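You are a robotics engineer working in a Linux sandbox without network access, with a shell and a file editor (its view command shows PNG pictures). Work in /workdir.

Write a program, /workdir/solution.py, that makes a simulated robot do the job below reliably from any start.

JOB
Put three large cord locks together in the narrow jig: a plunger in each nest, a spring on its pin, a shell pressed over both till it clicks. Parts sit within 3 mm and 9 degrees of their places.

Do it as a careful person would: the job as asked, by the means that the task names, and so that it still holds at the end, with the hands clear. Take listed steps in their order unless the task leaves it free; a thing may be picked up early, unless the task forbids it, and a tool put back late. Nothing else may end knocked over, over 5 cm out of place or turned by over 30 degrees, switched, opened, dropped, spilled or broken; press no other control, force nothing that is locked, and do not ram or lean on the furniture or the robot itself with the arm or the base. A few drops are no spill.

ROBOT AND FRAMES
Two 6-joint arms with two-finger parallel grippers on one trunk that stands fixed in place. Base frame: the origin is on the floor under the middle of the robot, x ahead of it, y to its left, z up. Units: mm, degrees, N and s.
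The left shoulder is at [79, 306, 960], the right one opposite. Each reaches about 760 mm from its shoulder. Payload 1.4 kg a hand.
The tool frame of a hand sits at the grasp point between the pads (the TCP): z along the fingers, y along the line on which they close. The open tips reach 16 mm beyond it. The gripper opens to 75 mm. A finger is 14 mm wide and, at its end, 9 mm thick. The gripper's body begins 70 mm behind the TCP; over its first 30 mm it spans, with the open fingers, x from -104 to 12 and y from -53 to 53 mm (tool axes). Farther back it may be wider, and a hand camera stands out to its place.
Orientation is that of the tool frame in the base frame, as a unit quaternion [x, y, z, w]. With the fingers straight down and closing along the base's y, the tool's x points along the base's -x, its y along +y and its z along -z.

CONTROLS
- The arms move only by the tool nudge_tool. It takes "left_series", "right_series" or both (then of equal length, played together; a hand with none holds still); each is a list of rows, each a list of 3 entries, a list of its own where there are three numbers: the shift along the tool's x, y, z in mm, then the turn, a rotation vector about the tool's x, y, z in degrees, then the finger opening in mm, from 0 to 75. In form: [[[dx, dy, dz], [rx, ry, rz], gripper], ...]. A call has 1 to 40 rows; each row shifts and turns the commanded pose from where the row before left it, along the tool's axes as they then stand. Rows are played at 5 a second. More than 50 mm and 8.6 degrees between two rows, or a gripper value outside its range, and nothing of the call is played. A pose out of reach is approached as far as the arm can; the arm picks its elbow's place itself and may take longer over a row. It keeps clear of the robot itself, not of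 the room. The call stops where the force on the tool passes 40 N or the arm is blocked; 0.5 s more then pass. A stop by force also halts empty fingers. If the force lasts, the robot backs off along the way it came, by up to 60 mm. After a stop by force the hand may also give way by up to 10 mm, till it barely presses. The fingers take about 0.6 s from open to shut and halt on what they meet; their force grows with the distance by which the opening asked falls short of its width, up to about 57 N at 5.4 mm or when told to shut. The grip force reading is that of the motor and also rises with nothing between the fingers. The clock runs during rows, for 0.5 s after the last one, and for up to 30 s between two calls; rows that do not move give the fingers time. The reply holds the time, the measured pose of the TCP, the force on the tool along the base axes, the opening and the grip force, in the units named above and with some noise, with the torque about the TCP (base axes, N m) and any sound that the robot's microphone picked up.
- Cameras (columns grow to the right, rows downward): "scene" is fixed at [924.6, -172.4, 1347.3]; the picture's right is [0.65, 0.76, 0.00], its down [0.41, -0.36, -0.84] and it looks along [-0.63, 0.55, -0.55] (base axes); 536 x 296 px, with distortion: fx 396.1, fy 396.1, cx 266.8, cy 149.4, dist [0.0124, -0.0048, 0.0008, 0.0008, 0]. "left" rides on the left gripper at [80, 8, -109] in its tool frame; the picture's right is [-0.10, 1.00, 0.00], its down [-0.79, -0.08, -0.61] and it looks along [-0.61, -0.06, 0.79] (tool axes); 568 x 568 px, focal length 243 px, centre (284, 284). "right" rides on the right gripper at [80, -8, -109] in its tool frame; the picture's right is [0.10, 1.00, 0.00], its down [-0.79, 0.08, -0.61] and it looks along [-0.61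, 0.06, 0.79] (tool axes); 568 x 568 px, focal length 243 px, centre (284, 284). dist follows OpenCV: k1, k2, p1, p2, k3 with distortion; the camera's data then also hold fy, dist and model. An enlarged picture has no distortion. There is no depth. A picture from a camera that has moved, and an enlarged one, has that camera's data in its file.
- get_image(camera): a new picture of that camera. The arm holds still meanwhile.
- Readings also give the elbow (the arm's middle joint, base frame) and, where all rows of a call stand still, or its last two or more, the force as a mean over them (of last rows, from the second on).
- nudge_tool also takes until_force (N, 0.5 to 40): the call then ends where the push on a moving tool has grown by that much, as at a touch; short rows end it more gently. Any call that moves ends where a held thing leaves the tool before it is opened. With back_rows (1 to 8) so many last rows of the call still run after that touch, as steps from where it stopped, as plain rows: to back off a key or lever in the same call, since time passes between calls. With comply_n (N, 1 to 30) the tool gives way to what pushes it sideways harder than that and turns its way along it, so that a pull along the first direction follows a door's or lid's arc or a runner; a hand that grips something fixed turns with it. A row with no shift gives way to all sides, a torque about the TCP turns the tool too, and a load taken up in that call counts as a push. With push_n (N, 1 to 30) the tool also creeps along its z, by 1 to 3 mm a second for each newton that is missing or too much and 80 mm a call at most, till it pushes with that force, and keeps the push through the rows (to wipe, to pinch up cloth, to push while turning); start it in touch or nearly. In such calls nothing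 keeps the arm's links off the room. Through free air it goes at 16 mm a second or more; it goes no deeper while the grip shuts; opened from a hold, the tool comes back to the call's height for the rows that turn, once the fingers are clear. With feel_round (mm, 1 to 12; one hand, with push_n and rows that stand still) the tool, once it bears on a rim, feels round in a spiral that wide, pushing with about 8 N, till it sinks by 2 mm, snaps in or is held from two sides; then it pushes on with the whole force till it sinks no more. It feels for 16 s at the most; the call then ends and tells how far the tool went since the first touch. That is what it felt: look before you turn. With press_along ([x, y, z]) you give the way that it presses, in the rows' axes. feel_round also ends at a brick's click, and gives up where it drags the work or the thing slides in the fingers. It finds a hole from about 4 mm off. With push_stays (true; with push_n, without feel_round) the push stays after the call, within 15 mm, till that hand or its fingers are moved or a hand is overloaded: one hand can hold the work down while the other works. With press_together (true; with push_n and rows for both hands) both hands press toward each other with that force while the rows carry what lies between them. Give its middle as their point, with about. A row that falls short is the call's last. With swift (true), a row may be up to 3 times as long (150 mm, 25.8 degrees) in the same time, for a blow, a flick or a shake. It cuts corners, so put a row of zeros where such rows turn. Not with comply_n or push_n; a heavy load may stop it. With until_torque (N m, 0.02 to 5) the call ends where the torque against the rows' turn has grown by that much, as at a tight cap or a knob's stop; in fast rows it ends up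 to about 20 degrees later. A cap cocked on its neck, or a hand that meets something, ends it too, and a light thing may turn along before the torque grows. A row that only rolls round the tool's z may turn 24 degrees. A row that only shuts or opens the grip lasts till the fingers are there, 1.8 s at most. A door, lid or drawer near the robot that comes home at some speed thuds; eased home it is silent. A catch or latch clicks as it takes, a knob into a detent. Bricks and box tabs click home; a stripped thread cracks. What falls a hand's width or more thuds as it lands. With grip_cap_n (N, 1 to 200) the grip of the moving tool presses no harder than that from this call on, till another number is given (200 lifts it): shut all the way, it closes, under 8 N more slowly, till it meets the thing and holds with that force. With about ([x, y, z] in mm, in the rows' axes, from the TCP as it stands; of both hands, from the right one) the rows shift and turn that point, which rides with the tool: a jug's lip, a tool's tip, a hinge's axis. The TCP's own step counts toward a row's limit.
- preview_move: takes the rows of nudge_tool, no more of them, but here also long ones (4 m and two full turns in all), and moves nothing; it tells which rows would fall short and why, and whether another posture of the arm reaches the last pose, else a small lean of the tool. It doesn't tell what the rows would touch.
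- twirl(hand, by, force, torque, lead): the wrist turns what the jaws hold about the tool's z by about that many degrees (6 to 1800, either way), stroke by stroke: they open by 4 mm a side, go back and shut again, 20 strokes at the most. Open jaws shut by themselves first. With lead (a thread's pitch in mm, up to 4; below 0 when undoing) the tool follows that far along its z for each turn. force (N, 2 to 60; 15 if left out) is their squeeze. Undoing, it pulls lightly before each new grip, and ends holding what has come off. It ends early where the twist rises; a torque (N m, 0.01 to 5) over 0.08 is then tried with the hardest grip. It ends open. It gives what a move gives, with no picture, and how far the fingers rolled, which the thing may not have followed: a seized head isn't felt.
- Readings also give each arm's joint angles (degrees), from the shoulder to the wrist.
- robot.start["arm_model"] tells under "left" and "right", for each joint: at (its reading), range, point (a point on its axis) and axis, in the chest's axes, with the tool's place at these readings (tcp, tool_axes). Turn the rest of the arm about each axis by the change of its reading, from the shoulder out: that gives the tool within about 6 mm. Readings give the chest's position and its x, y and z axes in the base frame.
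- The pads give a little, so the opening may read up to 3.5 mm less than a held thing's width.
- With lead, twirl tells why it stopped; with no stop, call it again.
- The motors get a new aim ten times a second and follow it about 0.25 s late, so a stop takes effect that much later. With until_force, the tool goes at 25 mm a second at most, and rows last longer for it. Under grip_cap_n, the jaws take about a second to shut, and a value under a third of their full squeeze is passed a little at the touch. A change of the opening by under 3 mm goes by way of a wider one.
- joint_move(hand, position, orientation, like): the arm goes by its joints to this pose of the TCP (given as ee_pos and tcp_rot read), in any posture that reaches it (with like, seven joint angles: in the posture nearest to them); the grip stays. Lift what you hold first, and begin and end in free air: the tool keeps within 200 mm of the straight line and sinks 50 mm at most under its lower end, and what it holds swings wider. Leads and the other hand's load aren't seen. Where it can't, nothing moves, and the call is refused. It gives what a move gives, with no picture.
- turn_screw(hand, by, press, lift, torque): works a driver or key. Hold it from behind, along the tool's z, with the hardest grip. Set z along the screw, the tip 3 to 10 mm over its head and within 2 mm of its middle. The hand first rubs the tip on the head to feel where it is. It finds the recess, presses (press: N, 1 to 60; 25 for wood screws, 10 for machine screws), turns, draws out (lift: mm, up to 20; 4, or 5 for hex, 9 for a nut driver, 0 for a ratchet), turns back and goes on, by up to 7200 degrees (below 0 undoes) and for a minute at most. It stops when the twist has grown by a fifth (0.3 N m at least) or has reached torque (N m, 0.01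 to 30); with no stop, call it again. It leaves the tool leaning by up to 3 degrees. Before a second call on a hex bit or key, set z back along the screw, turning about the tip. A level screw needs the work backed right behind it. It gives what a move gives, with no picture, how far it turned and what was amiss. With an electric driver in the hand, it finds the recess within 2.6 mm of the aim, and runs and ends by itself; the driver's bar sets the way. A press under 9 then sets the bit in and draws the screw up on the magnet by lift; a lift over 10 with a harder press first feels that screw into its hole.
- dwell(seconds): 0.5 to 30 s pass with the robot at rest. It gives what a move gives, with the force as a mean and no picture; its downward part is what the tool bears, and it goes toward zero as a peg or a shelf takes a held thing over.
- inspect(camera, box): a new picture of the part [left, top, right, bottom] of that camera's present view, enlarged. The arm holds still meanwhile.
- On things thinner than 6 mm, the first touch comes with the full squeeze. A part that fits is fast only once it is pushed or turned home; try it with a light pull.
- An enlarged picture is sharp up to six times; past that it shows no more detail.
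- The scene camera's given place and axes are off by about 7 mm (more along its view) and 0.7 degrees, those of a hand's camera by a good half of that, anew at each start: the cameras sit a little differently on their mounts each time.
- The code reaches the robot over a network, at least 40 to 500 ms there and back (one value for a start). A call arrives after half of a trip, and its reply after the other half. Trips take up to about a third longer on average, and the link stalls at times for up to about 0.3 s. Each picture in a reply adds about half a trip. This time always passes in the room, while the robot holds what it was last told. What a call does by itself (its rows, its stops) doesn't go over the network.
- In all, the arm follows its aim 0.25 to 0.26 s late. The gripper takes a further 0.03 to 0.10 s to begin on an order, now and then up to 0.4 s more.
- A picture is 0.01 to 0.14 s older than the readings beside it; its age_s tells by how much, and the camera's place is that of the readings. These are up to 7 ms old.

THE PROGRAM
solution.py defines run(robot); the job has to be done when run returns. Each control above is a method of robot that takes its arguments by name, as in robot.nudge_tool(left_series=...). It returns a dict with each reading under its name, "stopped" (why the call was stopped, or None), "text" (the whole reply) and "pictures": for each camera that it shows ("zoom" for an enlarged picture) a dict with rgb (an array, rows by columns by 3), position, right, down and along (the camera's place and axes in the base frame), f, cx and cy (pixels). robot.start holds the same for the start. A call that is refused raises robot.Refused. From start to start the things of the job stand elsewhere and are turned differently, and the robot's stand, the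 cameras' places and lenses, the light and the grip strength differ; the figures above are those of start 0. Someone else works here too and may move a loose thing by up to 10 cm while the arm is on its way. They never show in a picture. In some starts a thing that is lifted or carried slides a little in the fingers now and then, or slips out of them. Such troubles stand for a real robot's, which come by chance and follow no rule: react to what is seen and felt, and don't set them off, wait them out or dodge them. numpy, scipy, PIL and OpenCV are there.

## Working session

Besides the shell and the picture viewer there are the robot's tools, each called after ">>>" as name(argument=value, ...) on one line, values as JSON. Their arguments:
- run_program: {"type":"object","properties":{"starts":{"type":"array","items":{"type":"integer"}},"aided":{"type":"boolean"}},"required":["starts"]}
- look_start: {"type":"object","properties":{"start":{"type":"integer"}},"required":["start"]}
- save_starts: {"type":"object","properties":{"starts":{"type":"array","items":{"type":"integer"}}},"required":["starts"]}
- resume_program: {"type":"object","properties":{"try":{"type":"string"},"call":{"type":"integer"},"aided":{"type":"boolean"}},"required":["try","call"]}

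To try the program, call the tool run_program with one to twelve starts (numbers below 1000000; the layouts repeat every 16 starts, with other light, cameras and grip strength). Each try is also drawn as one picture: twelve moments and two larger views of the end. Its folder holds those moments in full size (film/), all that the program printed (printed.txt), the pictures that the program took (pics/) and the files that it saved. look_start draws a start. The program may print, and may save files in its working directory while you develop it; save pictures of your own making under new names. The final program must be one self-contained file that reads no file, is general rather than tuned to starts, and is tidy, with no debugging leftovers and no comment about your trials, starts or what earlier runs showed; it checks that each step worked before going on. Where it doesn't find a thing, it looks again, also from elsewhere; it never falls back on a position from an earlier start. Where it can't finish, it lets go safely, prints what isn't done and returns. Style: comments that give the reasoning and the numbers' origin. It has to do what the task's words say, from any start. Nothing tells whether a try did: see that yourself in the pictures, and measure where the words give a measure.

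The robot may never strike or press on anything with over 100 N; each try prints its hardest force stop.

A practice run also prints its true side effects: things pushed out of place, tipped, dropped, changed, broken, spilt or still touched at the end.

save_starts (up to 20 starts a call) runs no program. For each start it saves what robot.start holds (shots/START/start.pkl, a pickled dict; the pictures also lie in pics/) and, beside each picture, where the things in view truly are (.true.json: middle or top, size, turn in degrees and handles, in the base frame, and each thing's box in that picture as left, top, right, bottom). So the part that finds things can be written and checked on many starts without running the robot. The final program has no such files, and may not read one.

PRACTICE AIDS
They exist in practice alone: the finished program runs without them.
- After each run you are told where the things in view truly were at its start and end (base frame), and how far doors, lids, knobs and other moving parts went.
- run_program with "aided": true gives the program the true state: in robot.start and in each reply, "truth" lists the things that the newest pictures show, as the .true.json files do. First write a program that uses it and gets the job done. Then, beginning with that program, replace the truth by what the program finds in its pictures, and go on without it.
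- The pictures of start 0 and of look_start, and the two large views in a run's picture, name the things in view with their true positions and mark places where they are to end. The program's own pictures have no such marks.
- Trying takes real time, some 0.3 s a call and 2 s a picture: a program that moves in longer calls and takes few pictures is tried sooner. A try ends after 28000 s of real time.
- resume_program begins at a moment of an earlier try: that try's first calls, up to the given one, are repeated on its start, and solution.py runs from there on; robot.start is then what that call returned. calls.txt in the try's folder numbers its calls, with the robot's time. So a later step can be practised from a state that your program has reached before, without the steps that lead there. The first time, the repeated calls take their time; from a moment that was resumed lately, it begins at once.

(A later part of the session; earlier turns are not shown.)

```bash
cd /workdir/dev; wc -l p*_*.py; cat p91_bench.py
```

```text
   101 p1_geom.py
    91 p2_shape.py
   214 p3_models.py
   373 p4_fit.py
    96 p5_kin.py
   341 p6_arm.py
   143 p7_space.py
   261 p8_find.py
   293 p90_plan.py
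   376 p91_bench.py
   470 p92_job.py
  2759 total


# ----------------------------------------------------------------------------
# The robot's picture of its work place. All poses are reckoned from the jig's.
# ----------------------------------------------------------------------------
NESTS = range(3)


def miss(goal, actual, point=(0, 0, 0)):
    """How far a point (mm) and the turn (degrees) are off, in the goal's axes."""
    D = inv(goal) @ actual
    return np.r_[apply(D, point) - point, rotvec(D[:3, :3]) / DEG]


class Bench:
    def __init__(self, robot):
        self.arms = [Arm(robot, hand) for hand in ('left', 'right')]
        self.scene = Camera(robot, 'scene', Node(View(robot.start['pictures']['scene']).read))
        self.furniture = [Node(np.eye(4), block(*b)) for b in (CROSS_BAR, MAST)]
        self.blockers = self.furniture + [n for arm in self.arms for n in (arm.body, arm.limbs)]
        for camera in (self.scene, *(arm.camera for arm in self.arms)):
            camera.blockers = camera.whole.blockers = self.blockers
        self.jig = self.board = self.leaflet = None
        self.parts = []
        self.ghosts = []                      # parts that a closer look did not bear out
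        self.searched = []                    # where the hands have looked for missing parts
        self.unsure = set()                   # nests whose content is in doubt
        self.served = set()                   # the kinds and nests for which a part has been brought
        self.stale = True                     # something loose may lie elsewhere by now

    def survey(self):
        """Set up the cameras and find the jig, the board and the leaflet."""
        for arm in self.arms:
            arm.calibrate()
            self.turn_aside(arm)
        if not any(self.find_jig(view, span) for view, span in self.overviews()):
            raise Mishap('the jig was not found')
        self.anchor()
        # The leaflet stands somewhere behind the jig, facing it.
        self.leaflet = Node(self.jig.T @ shift(0, 190, 0), LEAFLET)
        found = [Node(self.jig.T, block(*piece)) for piece in SIDEBOARD_PIECES]
        found += [Node(self.jig.T @ NEXT_LEAFLET, LEAFLET), self.leaflet]
        self.furniture += found
        self.blockers += found
        slide_fit(self.scene.look(), self.leaflet, 90, 24, self.things, self.possible)
        self.leaflet.reset(self.leaflet.T, None)

    @staticmethod
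    def turn_aside(arm, share=1.0):
        """Swing the drawn-in arm outward, or a share of that way: this is safe before the room is known."""
        arm.follow(joint_line(arm.chain, arm.q, PARKED[arm.hand] * [share, 1, 1, 1, 1, 1], 35))

    def overviews(self):
        """Wide pictures, one after the other, each with how many mm a place in it may be off."""
        yield self.scene.look(), 30
        for arm in self.arms:
            self.turn_aside(arm, -0.2)
            view = arm.look()
            self.turn_aside(arm)
            yield view, 90

    def find_jig(self, overview, span):
        """The brown board stands out best. The jig is about 138 mm behind it."""
        green, brown, _ = colours(overview.rgb)
        for guess in slab_guesses(overview, brown, green, TABLE + BOARD_TOP, (110, 64), 3):
            view, found = self.scene.look(guess[:3, 3] + TABLE * Z, 140 + span), []
            for turn in HALF_TURN:
                board = Node(shift(0, 0, TABLE) @ guess @ pose(turn), BOARD)
                support = slide_fit(view, board, span, 8)
                jig = Node(board.T @ shift(0, 138, 0), JIG_PLAIN)
                found.append((support + slide_fit(view, jig, 1.5 * span, 10, [board]), board, jig))
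            support, board, jig = max(found, key=lambda f: f[0])
            if support > 1.3:
                self.board, self.jig = board, jig
                return True
        return False

    def anchor(self):
        """Settle the scene camera, the jig and the board together; from then on they are given."""
        cam, jig, board = self.scene.node, self.jig, self.board
        cam.reset(cam.local, spread(8, 0.8))
        jig.shape = JIG
        views = [self.scene.look(T[:3, 3], 70) for T in (jig.T, board.T)]
        pairs = [(v, b) for v in views for b in (board, jig)]
        fit(pairs, blurs=(4, 3, 2, 1))
        jig.reset(jig.local, None)
        fit(pairs, blurs=(2, 1))
        for node in (cam, board):
            node.reset(node.local, None)

    def possible(self, view, thing):
        """Whether the leaflet or the board can be where it is put: edges alone may mislead."""
        if thing is self.leaflet:
            # A printed line can pass for its side, but that would put it into the sideboard.
            return bool(apply(inv(self.jig.T) @ thing.T, thing.shape.corners)[:, 0].max() < SIDEBOARD[0][0] + 20)
        # The jig's nests can pass for the board's holders, but then the mat would show within its outline.
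        uv = view.project(apply(thing.T, grid(np.arange(-108, 109, 4), np.arange(-62, 63, 4), [BOARD_TOP])))
        return bool((view.sample(colours(view.rgb)[0], uv[None]) * view.inside(uv)).mean() < 0.02)

    def refit(self, view, thing, span, gain):
        """Search so many mm round a thing for a place where it gains that much support."""
        probe, T = Probe(view, thing, self.things, 4, 4.0), thing.T
        if probe.n > 0.3 * probe.whole and probe.support() + gain < 1:
            if slide_fit(view, thing, span, span / 4, self.things, self.possible) > max(probe.support() + gain, 0.7):
                self.stale |= norm(gap(thing.T, T)[:3]) > 6
                T = thing.T
            thing.reset(T, None)

    def track(self):
        """Follow the board and the leaflet: they stand loose, so they may be pushed, or moved by up to 100 mm."""
        whole = self.scene.look()
        self.refit(whole, self.leaflet, 110, 0.3)
        moved = not self.possible(whole, self.board)
        if moved:
            self.stale = True
            self.refit(whole, self.board, 110, 0.0)
        self.refit(self.scene.look(self.board.T[:3, 3], 130), self.board, 6, 0.0 if moved else 0.1)

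    # --- What is where ------------------------------------------------------
    @property
    def things(self):
        return [self.jig, self.board, *self.parts]

    def besides(self, *parts):
        return [t for t in self.things if t not in parts]

    def loose(self, kind):
        return [p for p in self.parts if p.kind is kind and p.nest is None]

    def seated(self, kind, nest):
        return next((p for p in self.parts if p.kind is kind and p.nest == nest), None)

    def seat(self, kind, nest):
        """Where a part belongs: the spring and the shell go by the plunger, which has a little play."""
        plunger = None if kind is PLUNGER else self.seated(PLUNGER, nest)
        if plunger:
            return plunger.T @ shift(0, 0, kind.seat - PLUNGER.seat)
        return self.jig.T @ shift((nest - 1) * NEST_PITCH, 0, kind.seat)

    def nests_near(self, point, margin):
        x, y, _ = apply(inv(self.jig.T), point)
        return {n for n in NESTS if max(abs(x - (n - 1) * NEST_PITCH) - MOUTH[0], abs(y) - MOUTH[1]) < margin}

    def levels(self, point, margin, lying=False):
        """The heights of the surfaces that lie within a margin of being under a point."""
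        # No part can lie in a holder or a nest, but their narrow walls look like a lying spring.
        if lying and (self.nests_near(point, 4)
                      or any(outside(prism(self.board.T, *h[:2], (0, 99)), point) < 1 for h in BOARD_HOLDERS)):
            return []
        found, covered = [], False
        for thing, half, top in ((self.board, (110, 64), BOARD_TOP), (self.jig, (105, 26), NEST_FLOOR)):
            beyond = (np.abs(apply(inv(thing.T), point)[:2]) - half).max()
            found += [TABLE + top] * bool(beyond < margin)
            covered |= beyond < -margin
        return found + [TABLE] * (not covered)

    def allowed(self, points):
        """Where on the table a part of this job may lie."""
        return ((outside(prism(self.jig.T, *WORK, (0, 99)), points) < 0)
                & (outside(leaflet_prism(self.leaflet.T, 8), points * [1, 1, 0] + TABLE * Z) > 0))

    def space(self, without=(), nest=None, extra=()):
        """The obstacles. Fingertips may come as close to the parts in `nest` as to the jig."""
        J, B = self.jig.T, self.board.T
        parts = [p for p in self.parts if p not in without and p.parent is None] + list(extra)
        slabs = [prism(B, (-110, 110), (-64, 64), (0, BOARD_TOP)),
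                 prism(J, (-105.7, 105.7), (-26.2, 26.2), (0, NEST_FLOOR))]
        floors = [prism(J, *MAT, (0, 0)), *slabs, prism(J, (-128, 128), (-12, 12), (0, 7))]
        floors += [prism(J @ shift((n - 1) * NEST_PITCH, 0, 0), *np.outer(NEST_HALF, (-1, 1)), (0, NEST_RIM))
                   for n in NESTS]
        floors += [prism_round(p) for p in parts if nest is not None and p.nest == nest]
        others = [prism_round(p) for p in parts if nest is None or p.nest != nest]
        others += [prism(B, *holder) for holder in BOARD_HOLDERS]
        # A fingertip that goes far down beside a slab must keep well off its side, or it lands on its edge.
        others += [planes @ shift(0, 0, 5.5) for planes in slabs]
        # What was not measured closely gets a margin.
        others += [leaflet_prism(self.leaflet.T, 12), leaflet_prism(J @ NEXT_LEAFLET, 12), prism(J, *SIDEBOARD, 15),
                   prism(J, *NEXT_PLACE, 5), prism(np.eye(4), *CROSS_BAR, 10)]
        return Space(floors, others)

    def spots(self, step, inset):
        return apply(self.jig.T, grid(*[np.arange(low + inset, high - inset, step) for low, high in WORK], [1.0]))

    def free_spots(self):
        """A dozen places on the mat, well apart, where a part can be set down in the scene camera's sight."""
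        spots = self.spots(15, 50)
        room = self.space().gaps(spots)[:, 1:].min(1)
        seen = self.scene.whole.inside(self.scene.whole.project(spots), 12) & ~hidden(
            spots, self.scene.node.T[:3, 3], [self.jig, self.board, *self.furniture])
        merit = np.minimum(room, 90) - 30 * ~seen - 0.05 * np.linalg.norm(spots - self.jig.T[:3, 3], axis=1)
        spots, merit = spots[room > 33], merit[room > 33]
        return [spots[k] - Z for k in peaks(spots, merit, 70, 12)]

    # --- Getting about ------------------------------------------------------
    def park(self, but=None):
        for arm in self.arms:
            if arm is not but and np.abs(arm.q - PARKED[arm.hand]).max() > 5 * DEG:
                self.drive(arm, PARKED[arm.hand])

    def travel(self, arm, q):
        """Go to joint readings, with the other arm out of the way."""
        self.park(but=arm)
        self.drive(arm, q)

    def drive(self, arm, q):
        # A part may stand anywhere unseen: on the board it is 37 mm high.
        space = Space([], [*self.space().planes, prism(self.jig.T, *MAT, (0, 33))])
        run_up = RUN_UP * np.sign(q[0] - arm.q[0])
        path = route(arm, q - run_up, space, next((p for p in self.parts if p.parent is arm.tool), None))
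        if path is None:
            raise Mishap(f'no clear way was found for the {arm.hand} arm')
        arm.follow([*path, q - run_up, q - run_up / 2, q])
        if norm(gap(arm.chain.forward(q), arm.read)[:3]) > 20:
            raise Mishap(f'the {arm.hand} arm did not get there')

    def vantage(self, target, arms, merit):
        """Bring a hand's camera to where it looks down on a point past its fingers. merit(eye) rates a place."""
        options, space = [], self.space()
        for arm in arms:
            toward = heading(arm.chain.points[0] - target)
            views = grid([230, 290, 370, 470, 580], [28, 40, 52], [-70, -45, -20, 0, 20, 45, 70])
            tools = []
            for far, slant, side in views:
                R = rot(Z * (toward + side * DEG)) @ rot(Y * slant * DEG)
                tool = R @ rot(X * np.pi) @ rot(Y * 12 * DEG)
                tools.append(pose(tool, target + far * R[:, 2] - tool @ arm.given_mount[:3, 3]))
            q, room = arm.chain.inverse(np.array(tools))
            clear = np.minimum(space.hand(np.array(tools), hand_balls(60), 40).min(0), space.links(arm.chain, q))
            for k in np.nonzero((room > 6 * DEG) & (q[:, 2] > 40 * DEG) & (clear > 35))[0]:
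                eye = apply(tools[k], arm.given_mount[:3, 3])
                # A place that this arm has looked from before has less to add.
                used = sum(np.abs(q[k] - before).max() < 8 * DEG for before in arm.lookouts)
                options.append((merit(eye) - views[k] @ [1 / 300, 0, 0] - abs(views[k, 2]) / 400 - 0.3 * used
                                - 0.2 * (not arm.error.places), arm, q[k]))
        if not options:
            raise Mishap('no place was found to look from')
        _, arm, q = max(options, key=lambda o: o[0])
        arm.lookouts.append(q)
        self.travel(arm, q)
        self.fix(arm)
        return arm

    def fix(self, arm):
        """Find the hand's true pose from a whole picture of the jig and the board."""
        # Before the first fix the readings may be 6 degrees off, later under 2.
        wide_deg, tries = (2, 1) if arm.error.places else (7, 3)
        support = register(arm.look(), arm.tool, [self.jig, self.board], wide_deg, self.parts, tries)
        arm.sync()
        return support

    def locate(self, arm, views, seek, bodies=(), others=None):
        """Fit a hand by the jig and the board in its own view and by its fingers in the scene camera's.

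        Then fit the bodies in both. Returns the support for each view and body.
        """
        own, scene = views
        sights = [(own, self.jig, seek), (own, self.board, seek), (scene, arm.body, 1.5 * seek)]
        sights += [(view, body, seek) for body in bodies for view in (scene, own)]
        seen = dict(zip((s[:2] for s in sights), observe(sights, others or self.things)))
        arm.cross_checked = seen[scene, arm.body] and (seen[own, self.jig] or seen[own, self.board])
        return seen

    def introduce(self, arm):
        """An arm does no fine work before its readings have been checked against the jig."""
        for x in (0, 80, -80):
            if not arm.error.places:
                self.vantage(apply(self.jig.T, [x, -70, 0]), [arm], lambda eye: 0.0)
        if not arm.error.places:
            raise Mishap(f'the {arm.hand} hand did not find the jig')

    # --- Taking stock -------------------------------------------------------
    def complete(self):
        return all(sum(p.kind is kind and p.doubt < 5 for p in self.parts) >= len(NESTS) for kind in KINDS)

    def note(self, view, sure):
        """Forget the loose parts that a view shows to be gone, and add those that are new in it.

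        The list `sure` gathers the parts that need no second check.
        """
        for part in [p for p in self.parts if p not in sure and (p.nest is None or p.kind is not SPRING)]:
            trial, near = Part(part.kind, part.T, spread(1, 2)), view.frozen().crop(part.T[:3, 3], 30)
            others = self.besides(part)
            fit([(near, trial)], others, (3, 2, 1), 3.0)
            share = judge(near, trial, others)[0]
            if share is not None and share > 0.8:
                sure.append(part)
            elif share is not None and share < 0.55:
                if part.nest is None:
                    self.parts.remove(part)
                elif not self.seated(SHELL, part.nest) or part.kind is SHELL:
                    self.unsure.add(part.nest)
        for part in find_parts(view, self.allowed, self.levels, self.parts, [self.jig, self.board]):
            part.doubt += 3 * sum(g.kind is part.kind and norm(g.T[:3, 3] - part.T[:3, 3]) < 6 for g in self.ghosts)
            nests = self.nests_near(part.T[:3, 3], 2)
            self.unsure |= nests
            self.parts += [] if nests else [part]
            sure += [part] if part.doubt < 1.2 else []
        for kind in KINDS:
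            ranked = sorted((p for p in self.parts if p.kind is kind), key=lambda p: p.doubt)
            self.parts = [p for p in self.parts if p not in ranked[len(NESTS):] or p.doubt < 1.5]

    def review(self, looks):
        """Find the loose parts with the scene camera and then, while some are missing, with the hands."""
        self.park()
        self.track()
        spots = self.spots(10, 0)
        spots = spots[self.allowed(spots)]
        spots[:, 2] = [self.levels(s, 0)[0] + 4 for s in spots]

        def shown(view):
            return view.inside(view.project(spots)) & ~view.blocked(spots, self.things)

        seen, sure = shown(self.scene.whole), [p for p in self.parts if p.parent is not None]
        self.note(self.scene.scan(np.r_[spots[seen], spots[seen] + 30 * Z], 3.0), sure)
        self.stale = False
        # A spring is easily missed against the jig and the board, and most parts lie near them.
        nearness = np.exp(-(np.linalg.norm(spots - apply(self.jig.T, [0, -60, 0]), axis=1) / 220) ** 2)
        chance = nearness * np.where(seen, 0.04 + 0.2 * (self.space().gaps(spots)[:, 1:3].min(1) < 20), 1)
        close = np.linalg.norm(spots[:, None] - spots[None, ::3], axis=2) < 100
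        for target in self.searched:
            chance[np.linalg.norm(spots - target, axis=1) < 100] *= 0.6
        for _ in range(looks):
            if self.complete() or self.unsure:
                return
            k = (chance @ close).argmax()
            near = close[:, k]
            self.searched.append(spots[::3][k])
            arm = self.vantage(spots[::3][k], self.arms, lambda eye: 3 * np.average(
                ~hidden(spots[near], eye, [*self.things, self.leaflet]), weights=chance[near]))
            if arm.error.places:
                whole = arm.camera.whole
                view = arm.camera.scan(spots[near & whole.inside(whole.project(spots))], 3.2)
                self.note(view, sure)
                chance[near] *= np.where(shown(view)[near], 0.06, 0.4)
            self.introduce(arm)

    def examine(self, nest, arm=None):
        """See what a nest holds, and whether that sits right: from where an arm is, or from a good place."""
        middle = self.jig.T @ [(nest - 1) * NEST_PITCH, 0, SPRING.seat, 1]
        middle, before = middle[:3], {kind: self.seated(kind, nest) for kind in KINDS}
        others = self.besides(*before.values())
        placed = arm is None
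        if placed:
            # Heights show best from low down and across the jig.
            arm = self.vantage(middle, self.arms, lambda eye: abs(unit(eye - middle) @ self.jig.T[:3, 1])
                               - 3 * hidden(middle[None], eye, [*others, self.leaflet])[0])
        own, _ = views = arm.look(middle, 45), self.scene.look(middle, 40)
        if not self.locate(arm, views, 2)[own, self.jig]:
            raise Mishap(f'nest {nest + 1} was not seen clearly')
        found = []
        for kind in (SHELL, PLUNGER):
            seat = self.jig.T @ shift((nest - 1) * NEST_PITCH, 0, kind.seat)
            share, T = seek_in_plane(views, kind, shift(0, 0, 4) @ seat, seat, 8, 24, others)
            if share > 0.66:
                found.append(Part(kind, T, spread(1, 2)))
                self.locate(arm, views, 0, found, others)
                off = miss(seat, found[0].T)
                found[0].clicked = bool(before[kind] and before[kind].clicked)
                # Till it has clicked, the spring holds the shell 1.5 mm higher.
                found[0].home = off[2] < (0.75 if kind is SHELL and not found[0].clicked else 1.4) and norm(off[3:]) < 6
                break
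        if found and found[0].kind is SHELL:
            # It hides the other two, which were checked as it came down.
            found += [before[k] for k in (PLUNGER, SPRING) if before[k]]
        elif found and found[0].home and (SPRING, nest) in self.served:
            shows = spring_shows(own, found[0], others)
            if shows is None and not placed:
                return self.examine(nest)
            if shows or shows is None and before[SPRING]:
                found.append(Part(SPRING, found[0].T @ shift(0, 0, SPRING.seat - PLUNGER.seat), None))
                found[1].home = True
        for part in found:
            part.nest = nest
        self.parts = others[2:] + found
        self.unsure.discard(nest)
        self.stale |= any(part and not self.seated(kind, nest) for kind, part in before.items())
```

```bash
cd /workdir/dev; cat p92_job.py
```

```text
# ----------------------------------------------------------------------------
# Taking and placing.
# ----------------------------------------------------------------------------
# Where a part pauses on its way down: mm over its place, and how far its lower end may be off there
# (x, y, z in mm, then degrees). Just before it enters, the limits are about half of what the chamfers
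# take up. Once it is in, only its height counts. No step is long enough to press hard if it is blocked.
ANY = np.inf
STAGES = {
    PLUNGER: [(10.0, (1.5, 1.2, 1.5, 2.0, 2.5, 2.0)), (1.0, (3.0, 3.0, 3.2, 8, 8, 8))],
    SPRING: [(12.3, (1.2, 1.2, 1.5, 3.0, 3.0, ANY)), (SPRING.drop, (2.5, 2.5, 1.5, 12, 12, ANY))],
    SHELL: [(27.4, (1.5, 1.2, 1.5, 2.0, 2.5, 1.5)), (19.0, (2.5, 2.0, 2.5, 4, 4, 3)),
            (11.5, (ANY, ANY, 2.0, ANY, ANY, ANY)), (4.0, (ANY, ANY, 3.0, ANY, ANY, ANY))],
}
# Where to try, in mm along the way that matters most and across it. A shell finds its plunger from
# 0.9 mm across the jig and 2.5 mm along it. A spring finds its pin from 1.3 mm off, and its place
# is least sure along the hand camera's view.
SEARCH = (0, 0), (-1, 0), (1, 0), (0, 0), (-2, 0), (2, 0), (0, -1.2), (0, 1.2)
# A shell clicks at 4 to 8 N.
PUSHES = 10, 16, 22


def lowest(T, shape):
    return apply(T, shape.corners)[:, 2].min()


def highest(T, shape):
    return apply(T, shape.corners)[:, 2].max()


class Job:
    def __init__(self, robot):
        self.bench = Bench(robot)
        self.order = [(kind, nest) for nest in NESTS for kind in KINDS]
        self.setbacks = collections.Counter()    # by nest
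        self.nest = self.planner = None       # of the present step
        self.arm = self.held = None           # the arm at work, and the part in its hand
        self.hold = None                      # where a standing spring was when the fingers shut on it
        self.offers = 0                       # how often that part has been brought to its nest
        self.shortfall = np.zeros(3)          # how far beyond its goal the next descent is aimed
        self.failed = []                      # grasps that came to nothing: the arm and the tool's pose

    # --- Guiding the hand by eye --------------------------------------------
    def expect(self, body, shaken):
        """Allow for how a body may have moved since the last look."""
        if body is self.held and self.hold is not None:
            # Between the fingers too little of it shows to tell its tilt. It only slides along itself.
            cov = spread([0.4, 0.05, 0.4], 0.1)
            cov[:3, :3] += np.outer(self.hold[:3, 2], self.hold[:3, 2]) * 2 ** 2
            body.reset(self.hold @ shift(0, 0, miss(self.hold, body.local)[2]), cov)
        elif body is self.held:
            # It may slide and turn between the pads. Held by its round ends, it may also roll between them.
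            cov, thin = spread([0.4, 0.03, 0.4], [0.1, 1.5, 0.1]), body.local[:3, 1]
            cov[3:, 3:] += np.outer(thin, thin) * (0.5 * DEG * (body.kind is not SPRING)) ** 2
            body.reset(body.local, body.cov + cov * (1 + shaken) ** 2)
        else:
            body.loosen([0.15, 0.15, 0.03], [0.3, 0.3, 0.01 if body.kind is SPRING else 0.5])

    def watch(self, bodies, shaken=False):
        """Look with the hand's camera and the scene camera, and fit the hand and these bodies anew.

        Returns the hand's view. `shaken` allows for a carry since the last look.
        """
        bench, arm, held = self.bench, self.arm, self.held
        if held and arm.empty:
            raise Mishap(f'the {held.kind.name} is no longer in the hand')
        middle = np.mean([apply(arm.tool.T, FINGER_TIP * Z)] + [b.T[:3, 3] for b in bodies], 0)
        own, scene = views = arm.look(middle, 45), bench.scene.look(middle, 40)
        for body in bodies:
            self.expect(body, shaken)
        seen = bench.locate(arm, views, 2 + 2 * shaken, bodies)
        if held in bodies and self.hold is not None and (seen[own, held] or 0) < 0.97:
            if (slide := least_slide(own, arm.tool.T @ held.prior)) is not None:
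                held.local = held.prior @ shift(*miss(held.prior, held.local)[:2], slide)
                seen[own, held] = 1.0
        if held in bodies and (support := seen[own, held] or 0) < 0.7:
            frames = [arm.tool.T] + [held.T] * int(held.kind is not SPRING and abs(held.local[1, 1]) < 0.5)
            share, T = max((seek_in_plane(views, held.kind, held.T, frame, 10, 48, bench.besides(held))
                            for frame in frames), key=lambda found: found[0])
            # Against the white leaflet a spring shows poorly wherever it is thought to be.
            if share > max(support + 0.2 * (held.kind is SPRING), 0.6):
                held.reset(inv(arm.tool.T) @ T, spread([1, 0.3, 1], [1, 3, 1]))
                if self.hold is not None and (np.abs(miss(self.hold, held.local)) > (3, 3, 9, 15, 15, ANY)).any():
                    self.hold = None
                self.expect(held, False)
                seen = bench.locate(arm, views, 0, bodies)
        for body in bodies:
            results = [seen[view, body] for view in views]
            if not any(results) and (body is held or results != [None, None]):
                bench.unsure |= {body.nest} - {None}
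                raise Mishap(f'the {body.kind.name} is not where it should be')
        return own

    def approach(self, goal, point, axes, stages, leeway, pace, look):
        """Bring a point of the hand down in stages to goal(height), and check it by eye at each.

        At the first stage it tries till it is within a leeway across the arm's plane. If it is out of
        bounds at a later one, it goes back up and returns False.
        """
        arm, key = self.arm, stages[:3][-1][0]

        def aim(height):
            return arm.raked(goal(key), point, height - key) if height > key else goal(height)

        def within(height, limits):
            frame = pose(axes(), apply(aim(height), point))
            actual = arm.tool.T @ inv(aim(height)) @ frame
            if height < top:
                # What has come down a little too far was at least not blocked.
                actual[2, 3] = max(actual[2, 3], frame[2, 3])
            return np.abs(miss(frame, actual) / limits).max() < 1

        top, limits = stages[0]
        for attempt in range(8):
            arm.land(aim(top), point, leeway + (attempt == 0))
            look(0)
            # The joints' jitter is of the order of the limits, so these widen a little with each try.
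            more = 1 + 0.12 * attempt
            if within(top, more * np.array(limits)) and abs(arm.aside(aim(top), point)) < more * leeway:
                break
        else:
            raise Mishap('the hand did not get to its place')
        for stage, (height, limits) in enumerate(stages[1:], 1):
            arm.descend(lambda above: shift(self.shortfall) @ aim(height + above), point, pace)
            look(stage)
            if not within(height, limits):
                if not self.held and arm.load < TOUCH:
                    # Near the end of its reach the hand falls short in the same way each time.
                    way = apply(aim(height), point) - apply(arm.tool.T, point)
                    self.shortfall = self.shortfall + np.clip(0.6 * way, -1.3, 1.3)
                arm.rise(top - height)
                return False
        return True

    def hover(self, tool, least):
        """Travel to at least so high over a pose, and as high as it takes to be 8 mm clear of all."""
        bench, arm = self.bench, self.arm
        tools = np.array([shift(0, 0, least + more) @ tool for more in range(0, 50, 5)])
        clear = bench.space().hand(tools, hand_balls(round(arm.opening))).min(0)
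        goal = tools[np.where([arm.solve(T)[1] > 2 * DEG for T in tools], clear, -99).argmax()]
        way = gap(goal, arm.tool.T)
        if norm(way[:2]) > 10 or not -10 < way[2] < 15 or norm(way[3:]) > 10 * DEG:
            bench.travel(arm, arm.joints(goal))
            bench.fix(arm)

    # --- Taking ---------------------------------------------------------------
    def grudge(self, arm, part, tools):
        """Further costs for grasps: where one has failed, other parts and other grasps go first."""
        costs = np.zeros(len(tools))
        for other, T in self.failed:
            if norm(apply(T, FINGER_TIP * Z) - part.T[:3, 3]) < 25:
                alike = (tools[:, :3, :3] * T[:3, :3]).sum((1, 2)) > 1 + 2 * np.cos(20 * DEG)
                costs += 1 + 5 * (other is arm) * alike
        return costs

    def confirm(self, part):
        """Identify a loose part anew, from close by and from two sides."""
        bench, arm = self.bench, self.arm
        bench.track()
        views = arm.look(part.T[:3, 3], 55), bench.scene.look(part.T[:3, 3], 40)
        bench.locate(arm, views, 4)
        arm.sync()
        shown = [p.n / max(p.whole, 1) for p in (Probe(view, part, bench.things, 2, 3.0) for view in views)]
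        if max(shown) < 0.4:
            # So little of it can only tell whether it is still as it was.
            part.reset(part.T, lying_spread(part.kind, part.T[:3, :3], 1.5, 4))
            if max(support or 0 for support in observe([(view, part, 2) for view in views], bench.things)) < 0.7:
                raise Mishap(f'the {part.kind.name} is hidden from both cameras')
            return part
        bench.parts.remove(part)
        found = identify(views[::1 if shown[0] > 0.7 * shown[1] else -1], part.T[:3, 3],
                         [SPRING] if part.kind is SPRING else [PLUNGER, SHELL], bench.levels, bench.things, part)
        if found is None:
            bench.ghosts.append(part)
            bench.stale = True
            raise Mishap(f'the {part.kind.name} does not lie where it was seen')
        bench.parts.append(found)
        observe([(view, found, 0) for view in views], bench.things)
        return found

    def reach_for(self, grasp):
        """Bring the open hand over a part. Returns how far the fingertips are to go below its top."""
        part, self.arm = grasp.part, grasp.arm
        self.bench.introduce(self.arm)
        tool = part.T @ grasp.grip
        space = self.bench.space(without=[part], nest=part.nest)
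        for play in (6.0, 4.5, grasp.play) if grasp.stroke is None else [grasp.play]:
            self.arm.opening = min(grasp.span + 2 * play, 75)
            if (space.hand(tool[None], hand_balls(grasp.span, play))[:, 0]
                    >= np.minimum(space.hand(tool[None], hand_balls(grasp.span, grasp.play))[:, 0], 4) - 0.01).all():
                break
        depth = highest(part.T, part.shape) - lowest(tool, finger_shape(self.arm.opening)) + 1.5
        self.hover(tool, depth + 20)
        return depth

    def fetch(self, kind, nest):
        """Take up a part for this step: a loose one, or the one that does not sit right in the nest."""
        bench, part = self.bench, self.bench.seated(kind, nest)
        if not part and not any(p.doubt < 5 for p in bench.loose(kind)):
            bench.review(8)
            if bench.unsure:
                return
        parts = [part] if part else bench.loose(kind)
        if not parts:
            raise Mishap(f'no {kind.name} was found')
        self.planner = Planner(bench, kind, nest)
        if not part and self.planner.last.min() > 3 * REGRASP and (blocker := self.planner.blocker()):
            # This one is taken first, if only to be set down elsewhere.
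            parts, kind = [blocker], blocker.kind
            self.planner = Planner(bench, kind, nest, parts)
        grasp = self.planner.grasp(parts, self.grudge)
        if grasp is None:
            bench.stale = True
            raise Mishap(f'no way was found to take a {kind.name}')
        attempt = grasp.arm, grasp.part.T @ grasp.grip
        try:
            self.reach_for(grasp)
            if not part:
                part = self.confirm(grasp.part)
                plan = self.planner.grasp([part], self.grudge) if part.kind is kind and not bench.stale else None
                if plan is None or plan.cost > grasp.cost + 2 + 8 * (len(parts) == 1):
                    return
                grasp = plan
            self.take(grasp)
        except Mishap:
            self.failed.append(attempt)
            bench.unsure |= {grasp.part.nest} - {None}
            raise

    def take(self, grasp):
        arm, part, kind = grasp.arm, grasp.part, grasp.part.kind
        depth = self.reach_for(grasp)

        def goal(height):
            return shift(0, 0, height) @ part.T @ grasp.grip

        # The pads have 10 mm to catch the part with; a spring is only 5 wide.
        slack, play = 1.8 if kind is SPRING else 2.2, (arm.opening - grasp.span) / 2
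        self.shortfall = np.zeros(3)
        for more in (0, 0.2, 0.4):
            stages = [(depth + 2, (2.5, max(play - 2, 1), 2.5, 4, 5, 4)), (0, (slack + more, 1.8 + more, 2, 3, 4, 3))]
            if self.approach(goal, 12 * Z, lambda: goal(0)[:3, :3], stages, min(0.3 * play, 1.0), 1.5,
                             lambda stage: self.watch([part])):
                break
        else:
            raise Mishap(f'the fingers did not get round the {kind.name}')
        if grasp.stroke is not None:
            self.bench.stale = True
            # A millimetre too deep makes 3 to 4 N.
            arm.slide(Z * (goal(0)[2, 3] - arm.tool.T[2, 3] - 1))
            arm.slide(grasp.stroke)
            arm.rise(20)
            return
        before = inv(arm.tool.T) @ part.T
        arm.grip(0)
        if arm.empty or arm.width > (grasp.span if grasp.rough else grasp.width) + 1.5:
            raise Mishap(f'the grip is not as wide as the {kind.name}')
        # The pads centre the part and square it up.
        if arm.width < grasp.width + 1.5:
            across = before[:3, :3] @ grasp.axis
            before = pose(swing(across, Y * np.sign(across[1])) @ before[:3, :3], before[:3, 3])
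        before[1, 3] = 0
        self.hold = before if kind is SPRING and abs(part.T[2, 2]) > 0.5 and not grasp.rough else None
        part.parent, self.held, self.offers = arm.tool, part, 0
        part.reset(before, spread([1.0, 0.2, 1.0], [1.0, 3.0, 1.0]) * (9 if grasp.rough else 1))
        if kind is SHELL and part.nest is not None and (
                part.clicked or miss(self.bench.seat(kind, part.nest), part.T)[2] < 4):
            self.press()
        else:
            part.nest, part.home = None, False
            arm.rise(depth + 12)
            self.watch([part], True)

    # --- Placing --------------------------------------------------------------
    def deliver(self):
        """Put the held part in its nest. If that cannot be done with this hold, set it down for another."""
        wanted = (self.held.kind, self.nest) in self.next_steps() and self.nest not in self.bench.unsure
        self.offers += 1
        if self.offers > 6:
            self.put_away()
            return
        target, final = self.planner.target(self.arm, self.held, 0 if wanted and self.offers <= 3 else np.inf)
        if final:
            self.insert(target)
        else:
            self.set_down(target)

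    def lower(self, place, stages, leeway, below=()):
        """Carry the held part to place() and bring it down there in stages.

        If it comes to rest on the way, the eyes may be a little off: the next tries are round about.
        """
        bench, arm, part, first = self.bench, self.arm, self.held, self.held.local

        def goal(height):
            return shift(offset + height * Z) @ place() @ inv(part.local)

        def look(stage):
            # In the plunger's notch a spring is too well hidden to be fitted.
            view = self.watch([part] * (part.kind is not SPRING) if stage else [*below, part], stage is None)
            if norm(miss(first, part.local)[3:]) > 9:
                raise Mishap(f'the {part.kind.name} has turned in the fingers')
            if part.kind is SHELL and below and not stage:
                if spring_shows(view, below[0], bench.besides(below[0])) is False:
                    bench.unsure.add(self.nest)
                    raise Mishap('the spring is not on its pin')

        offset = self.shortfall = np.zeros(3)
        self.hover(goal(0), stages[0][0] + 14)
        look(None)
        out = unit((place()[:3, 3] - arm.chain.points[0]) * [1, 1, 0])
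        way = unit(np.cross(goal(0)[:3, 1], Z)) if part.kind is SPRING else bench.jig.T[:3, 1]
        way = way * np.copysign(1, way @ out)
        for along, across in SEARCH:
            # A hand that touches gives way outward by itself, so it is better to err inward.
            offset = along * way + across * np.cross(Z, way) - 0.5 * out
            foot = apply(inv(goal(0)), place()[:3, 3] + offset - part.kind.height(place()[:3, :3]) * Z)
            if self.approach(goal, foot, lambda: bench.jig.T[:3, :3], stages, leeway, 0.6, look):
                return
        raise Mishap(f'the {part.kind.name} did not go in')

    def insert(self, target):
        bench, part, kind, nest = self.bench, self.held, self.held.kind, self.nest
        twin = inv(bench.seat(kind, nest)) @ target
        bench.served.add((kind, nest))
        self.lower(lambda: bench.seat(kind, nest) @ twin, STAGES[kind], 0.45,
                   [] if kind is PLUNGER else [bench.seated(PLUNGER, nest)])
        part.nest = nest
        if kind is SHELL:
            self.press()
        else:
            self.let_go()
            bench.examine(nest, self.arm)

    def press(self):
        """Push the held shell down, harder step by step till it clicks, and let go."""
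        arm, shell = self.arm, self.held
        arm.sounds.clear()
        arm.slide(-Z * max(miss(self.bench.seat(SHELL, shell.nest), shell.T)[2] - 1.5, 0))
        push = 0
        for harder in PUSHES:
            if not shell.clicked and arm.load < PUSHES[-1] or not push:
                arm.bear_down(push, harder)
                push = harder
                shell.clicked |= any(word in sound for sound in arm.sounds for word in ('snap', 'click'))
        arm.bear_down(push, 0)
        self.let_go()
        self.bench.examine(shell.nest, arm)

    def set_down(self, target):
        part = self.held
        self.lower(lambda: target, [(5.0, (8, 8, 2.0, 3, 3, ANY))], 5.0)
        self.arm.slide(-Z * (lowest(part.T, part.shape) - TABLE - 0.3))
        self.let_go()
        self.confirm(part)

    def put_away(self):
        """Set down by touch what the hand holds, as it is, on the nearest free spot."""
        bench, arm = self.bench, self.arm
        base, tip = arm.chain.points[0], apply(arm.tool.T, FINGER_TIP * Z)
        tools = []
        for spot in bench.free_spots():
            turn = screw(Z, tip, heading(spot - base) - heading(tip - base))
            tools.append(shift(spot + 6 * Z - tip) @ turn @ arm.tool.T)
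        tools = np.array(tools)
        costs = tool_costs(arm, tools, round(arm.width + 1), bench.space(), bench.scene.node.T[:3, 3], 1.0)
        self.hover(tools[costs.argmin()], 40)
        while arm.load < TOUCH and lowest(arm.tool.T, finger_shape(arm.width)) > TABLE + 4:
            arm.slide(-2.5 * Z)
        self.let_go()
        bench.stale = True

    def let_go(self):
        arm, part = self.arm, self.held
        T = part.T
        self.bench.unsure |= {part.nest} - {None}
        part.parent = self.held = None
        part.reset(T, spread(1, 3))
        arm.grip(arm.width + 9)
        arm.rise(highest(T, part.shape) - lowest(arm.tool.T, finger_shape(arm.width)) + 14)

    # --- The whole job --------------------------------------------------------
    def recover(self):
        """Get the hand into free air after a mishap, and find out whether it still holds its part."""
        bench, arm, part = self.bench, self.arm, self.held
        if arm is None:
            return
        if part and part.nest is not None:
            self.let_go()
        elif not part and not arm.empty:
            arm.grip(arm.width + 6)
        arm.rise(max(TABLE + 60 - lowest(arm.tool.T, finger_shape(arm.width)), 0) + 15 * (part is not None))
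        if self.held and arm.empty:
            bench.parts.remove(part)
            bench.unsure |= bench.nests_near(part.T[:3, 3], 30)
            bench.stale, self.held = True, None
        elif self.held:
            self.offers += 1
            if self.offers <= 6:
                bench.fix(arm)
                self.watch([part], True)

    def undone(self):
        return [step for step in self.order if not (self.bench.seated(*step) and self.bench.seated(*step).home)]

    def next_steps(self):
        """The first open step of each nest, in order. A nest that keeps giving trouble waits, then is given up."""
        firsts = {}
        for kind, nest in self.undone():
            firsts.setdefault(nest, (kind, nest))
        return sorted((step for step in firsts.values() if self.setbacks[step[1]] < 20),
                      key=lambda step: self.setbacks[step[1]] // 5)

    def advance(self):
        """Do the next thing that is due. Returns False if there is none."""
        bench = self.bench
        if bench.leaflet is None:
            if self.setbacks[None] >= 3:
                return False
            bench.survey()
            self.order = best_order(bench)
        elif self.held:
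            self.deliver()
        elif bench.unsure:
            bench.examine(min(bench.unsure))
        elif bench.stale:
            bench.review(4)
        elif self.next_steps():
            kind, self.nest = self.next_steps()[0]
            self.fetch(kind, self.nest)
        else:
            return False
        return True

    def work(self):
        troubled = checked = False
        for _ in range(200):
            try:
                if troubled:
                    self.recover()
                troubled = False
                if not self.advance():
                    if checked:
                        return
                    self.bench.stale = checked = True
            except Exception as trouble:
                print('Setback:', trouble)
                troubled = True
                self.setbacks[self.nest] += 1
                if sum(self.setbacks.values()) > 60:
                    return

    def finish(self):
        """Leave both hands empty and out of the way, and tell what is not done."""
        for step in (self.recover, lambda: self.held and self.put_away(), self.bench.park):
            try:
                step()
            except Exception as trouble:
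                print('While clearing away:', trouble)
        for kind, nest in self.undone():
            print(f'Not done: the {kind.name} of nest {nest + 1}.')
        if not self.undone():
            print('All three cord locks are put together.')


def run(robot):
    job = Job(robot)
    job.work()
    job.finish()
```

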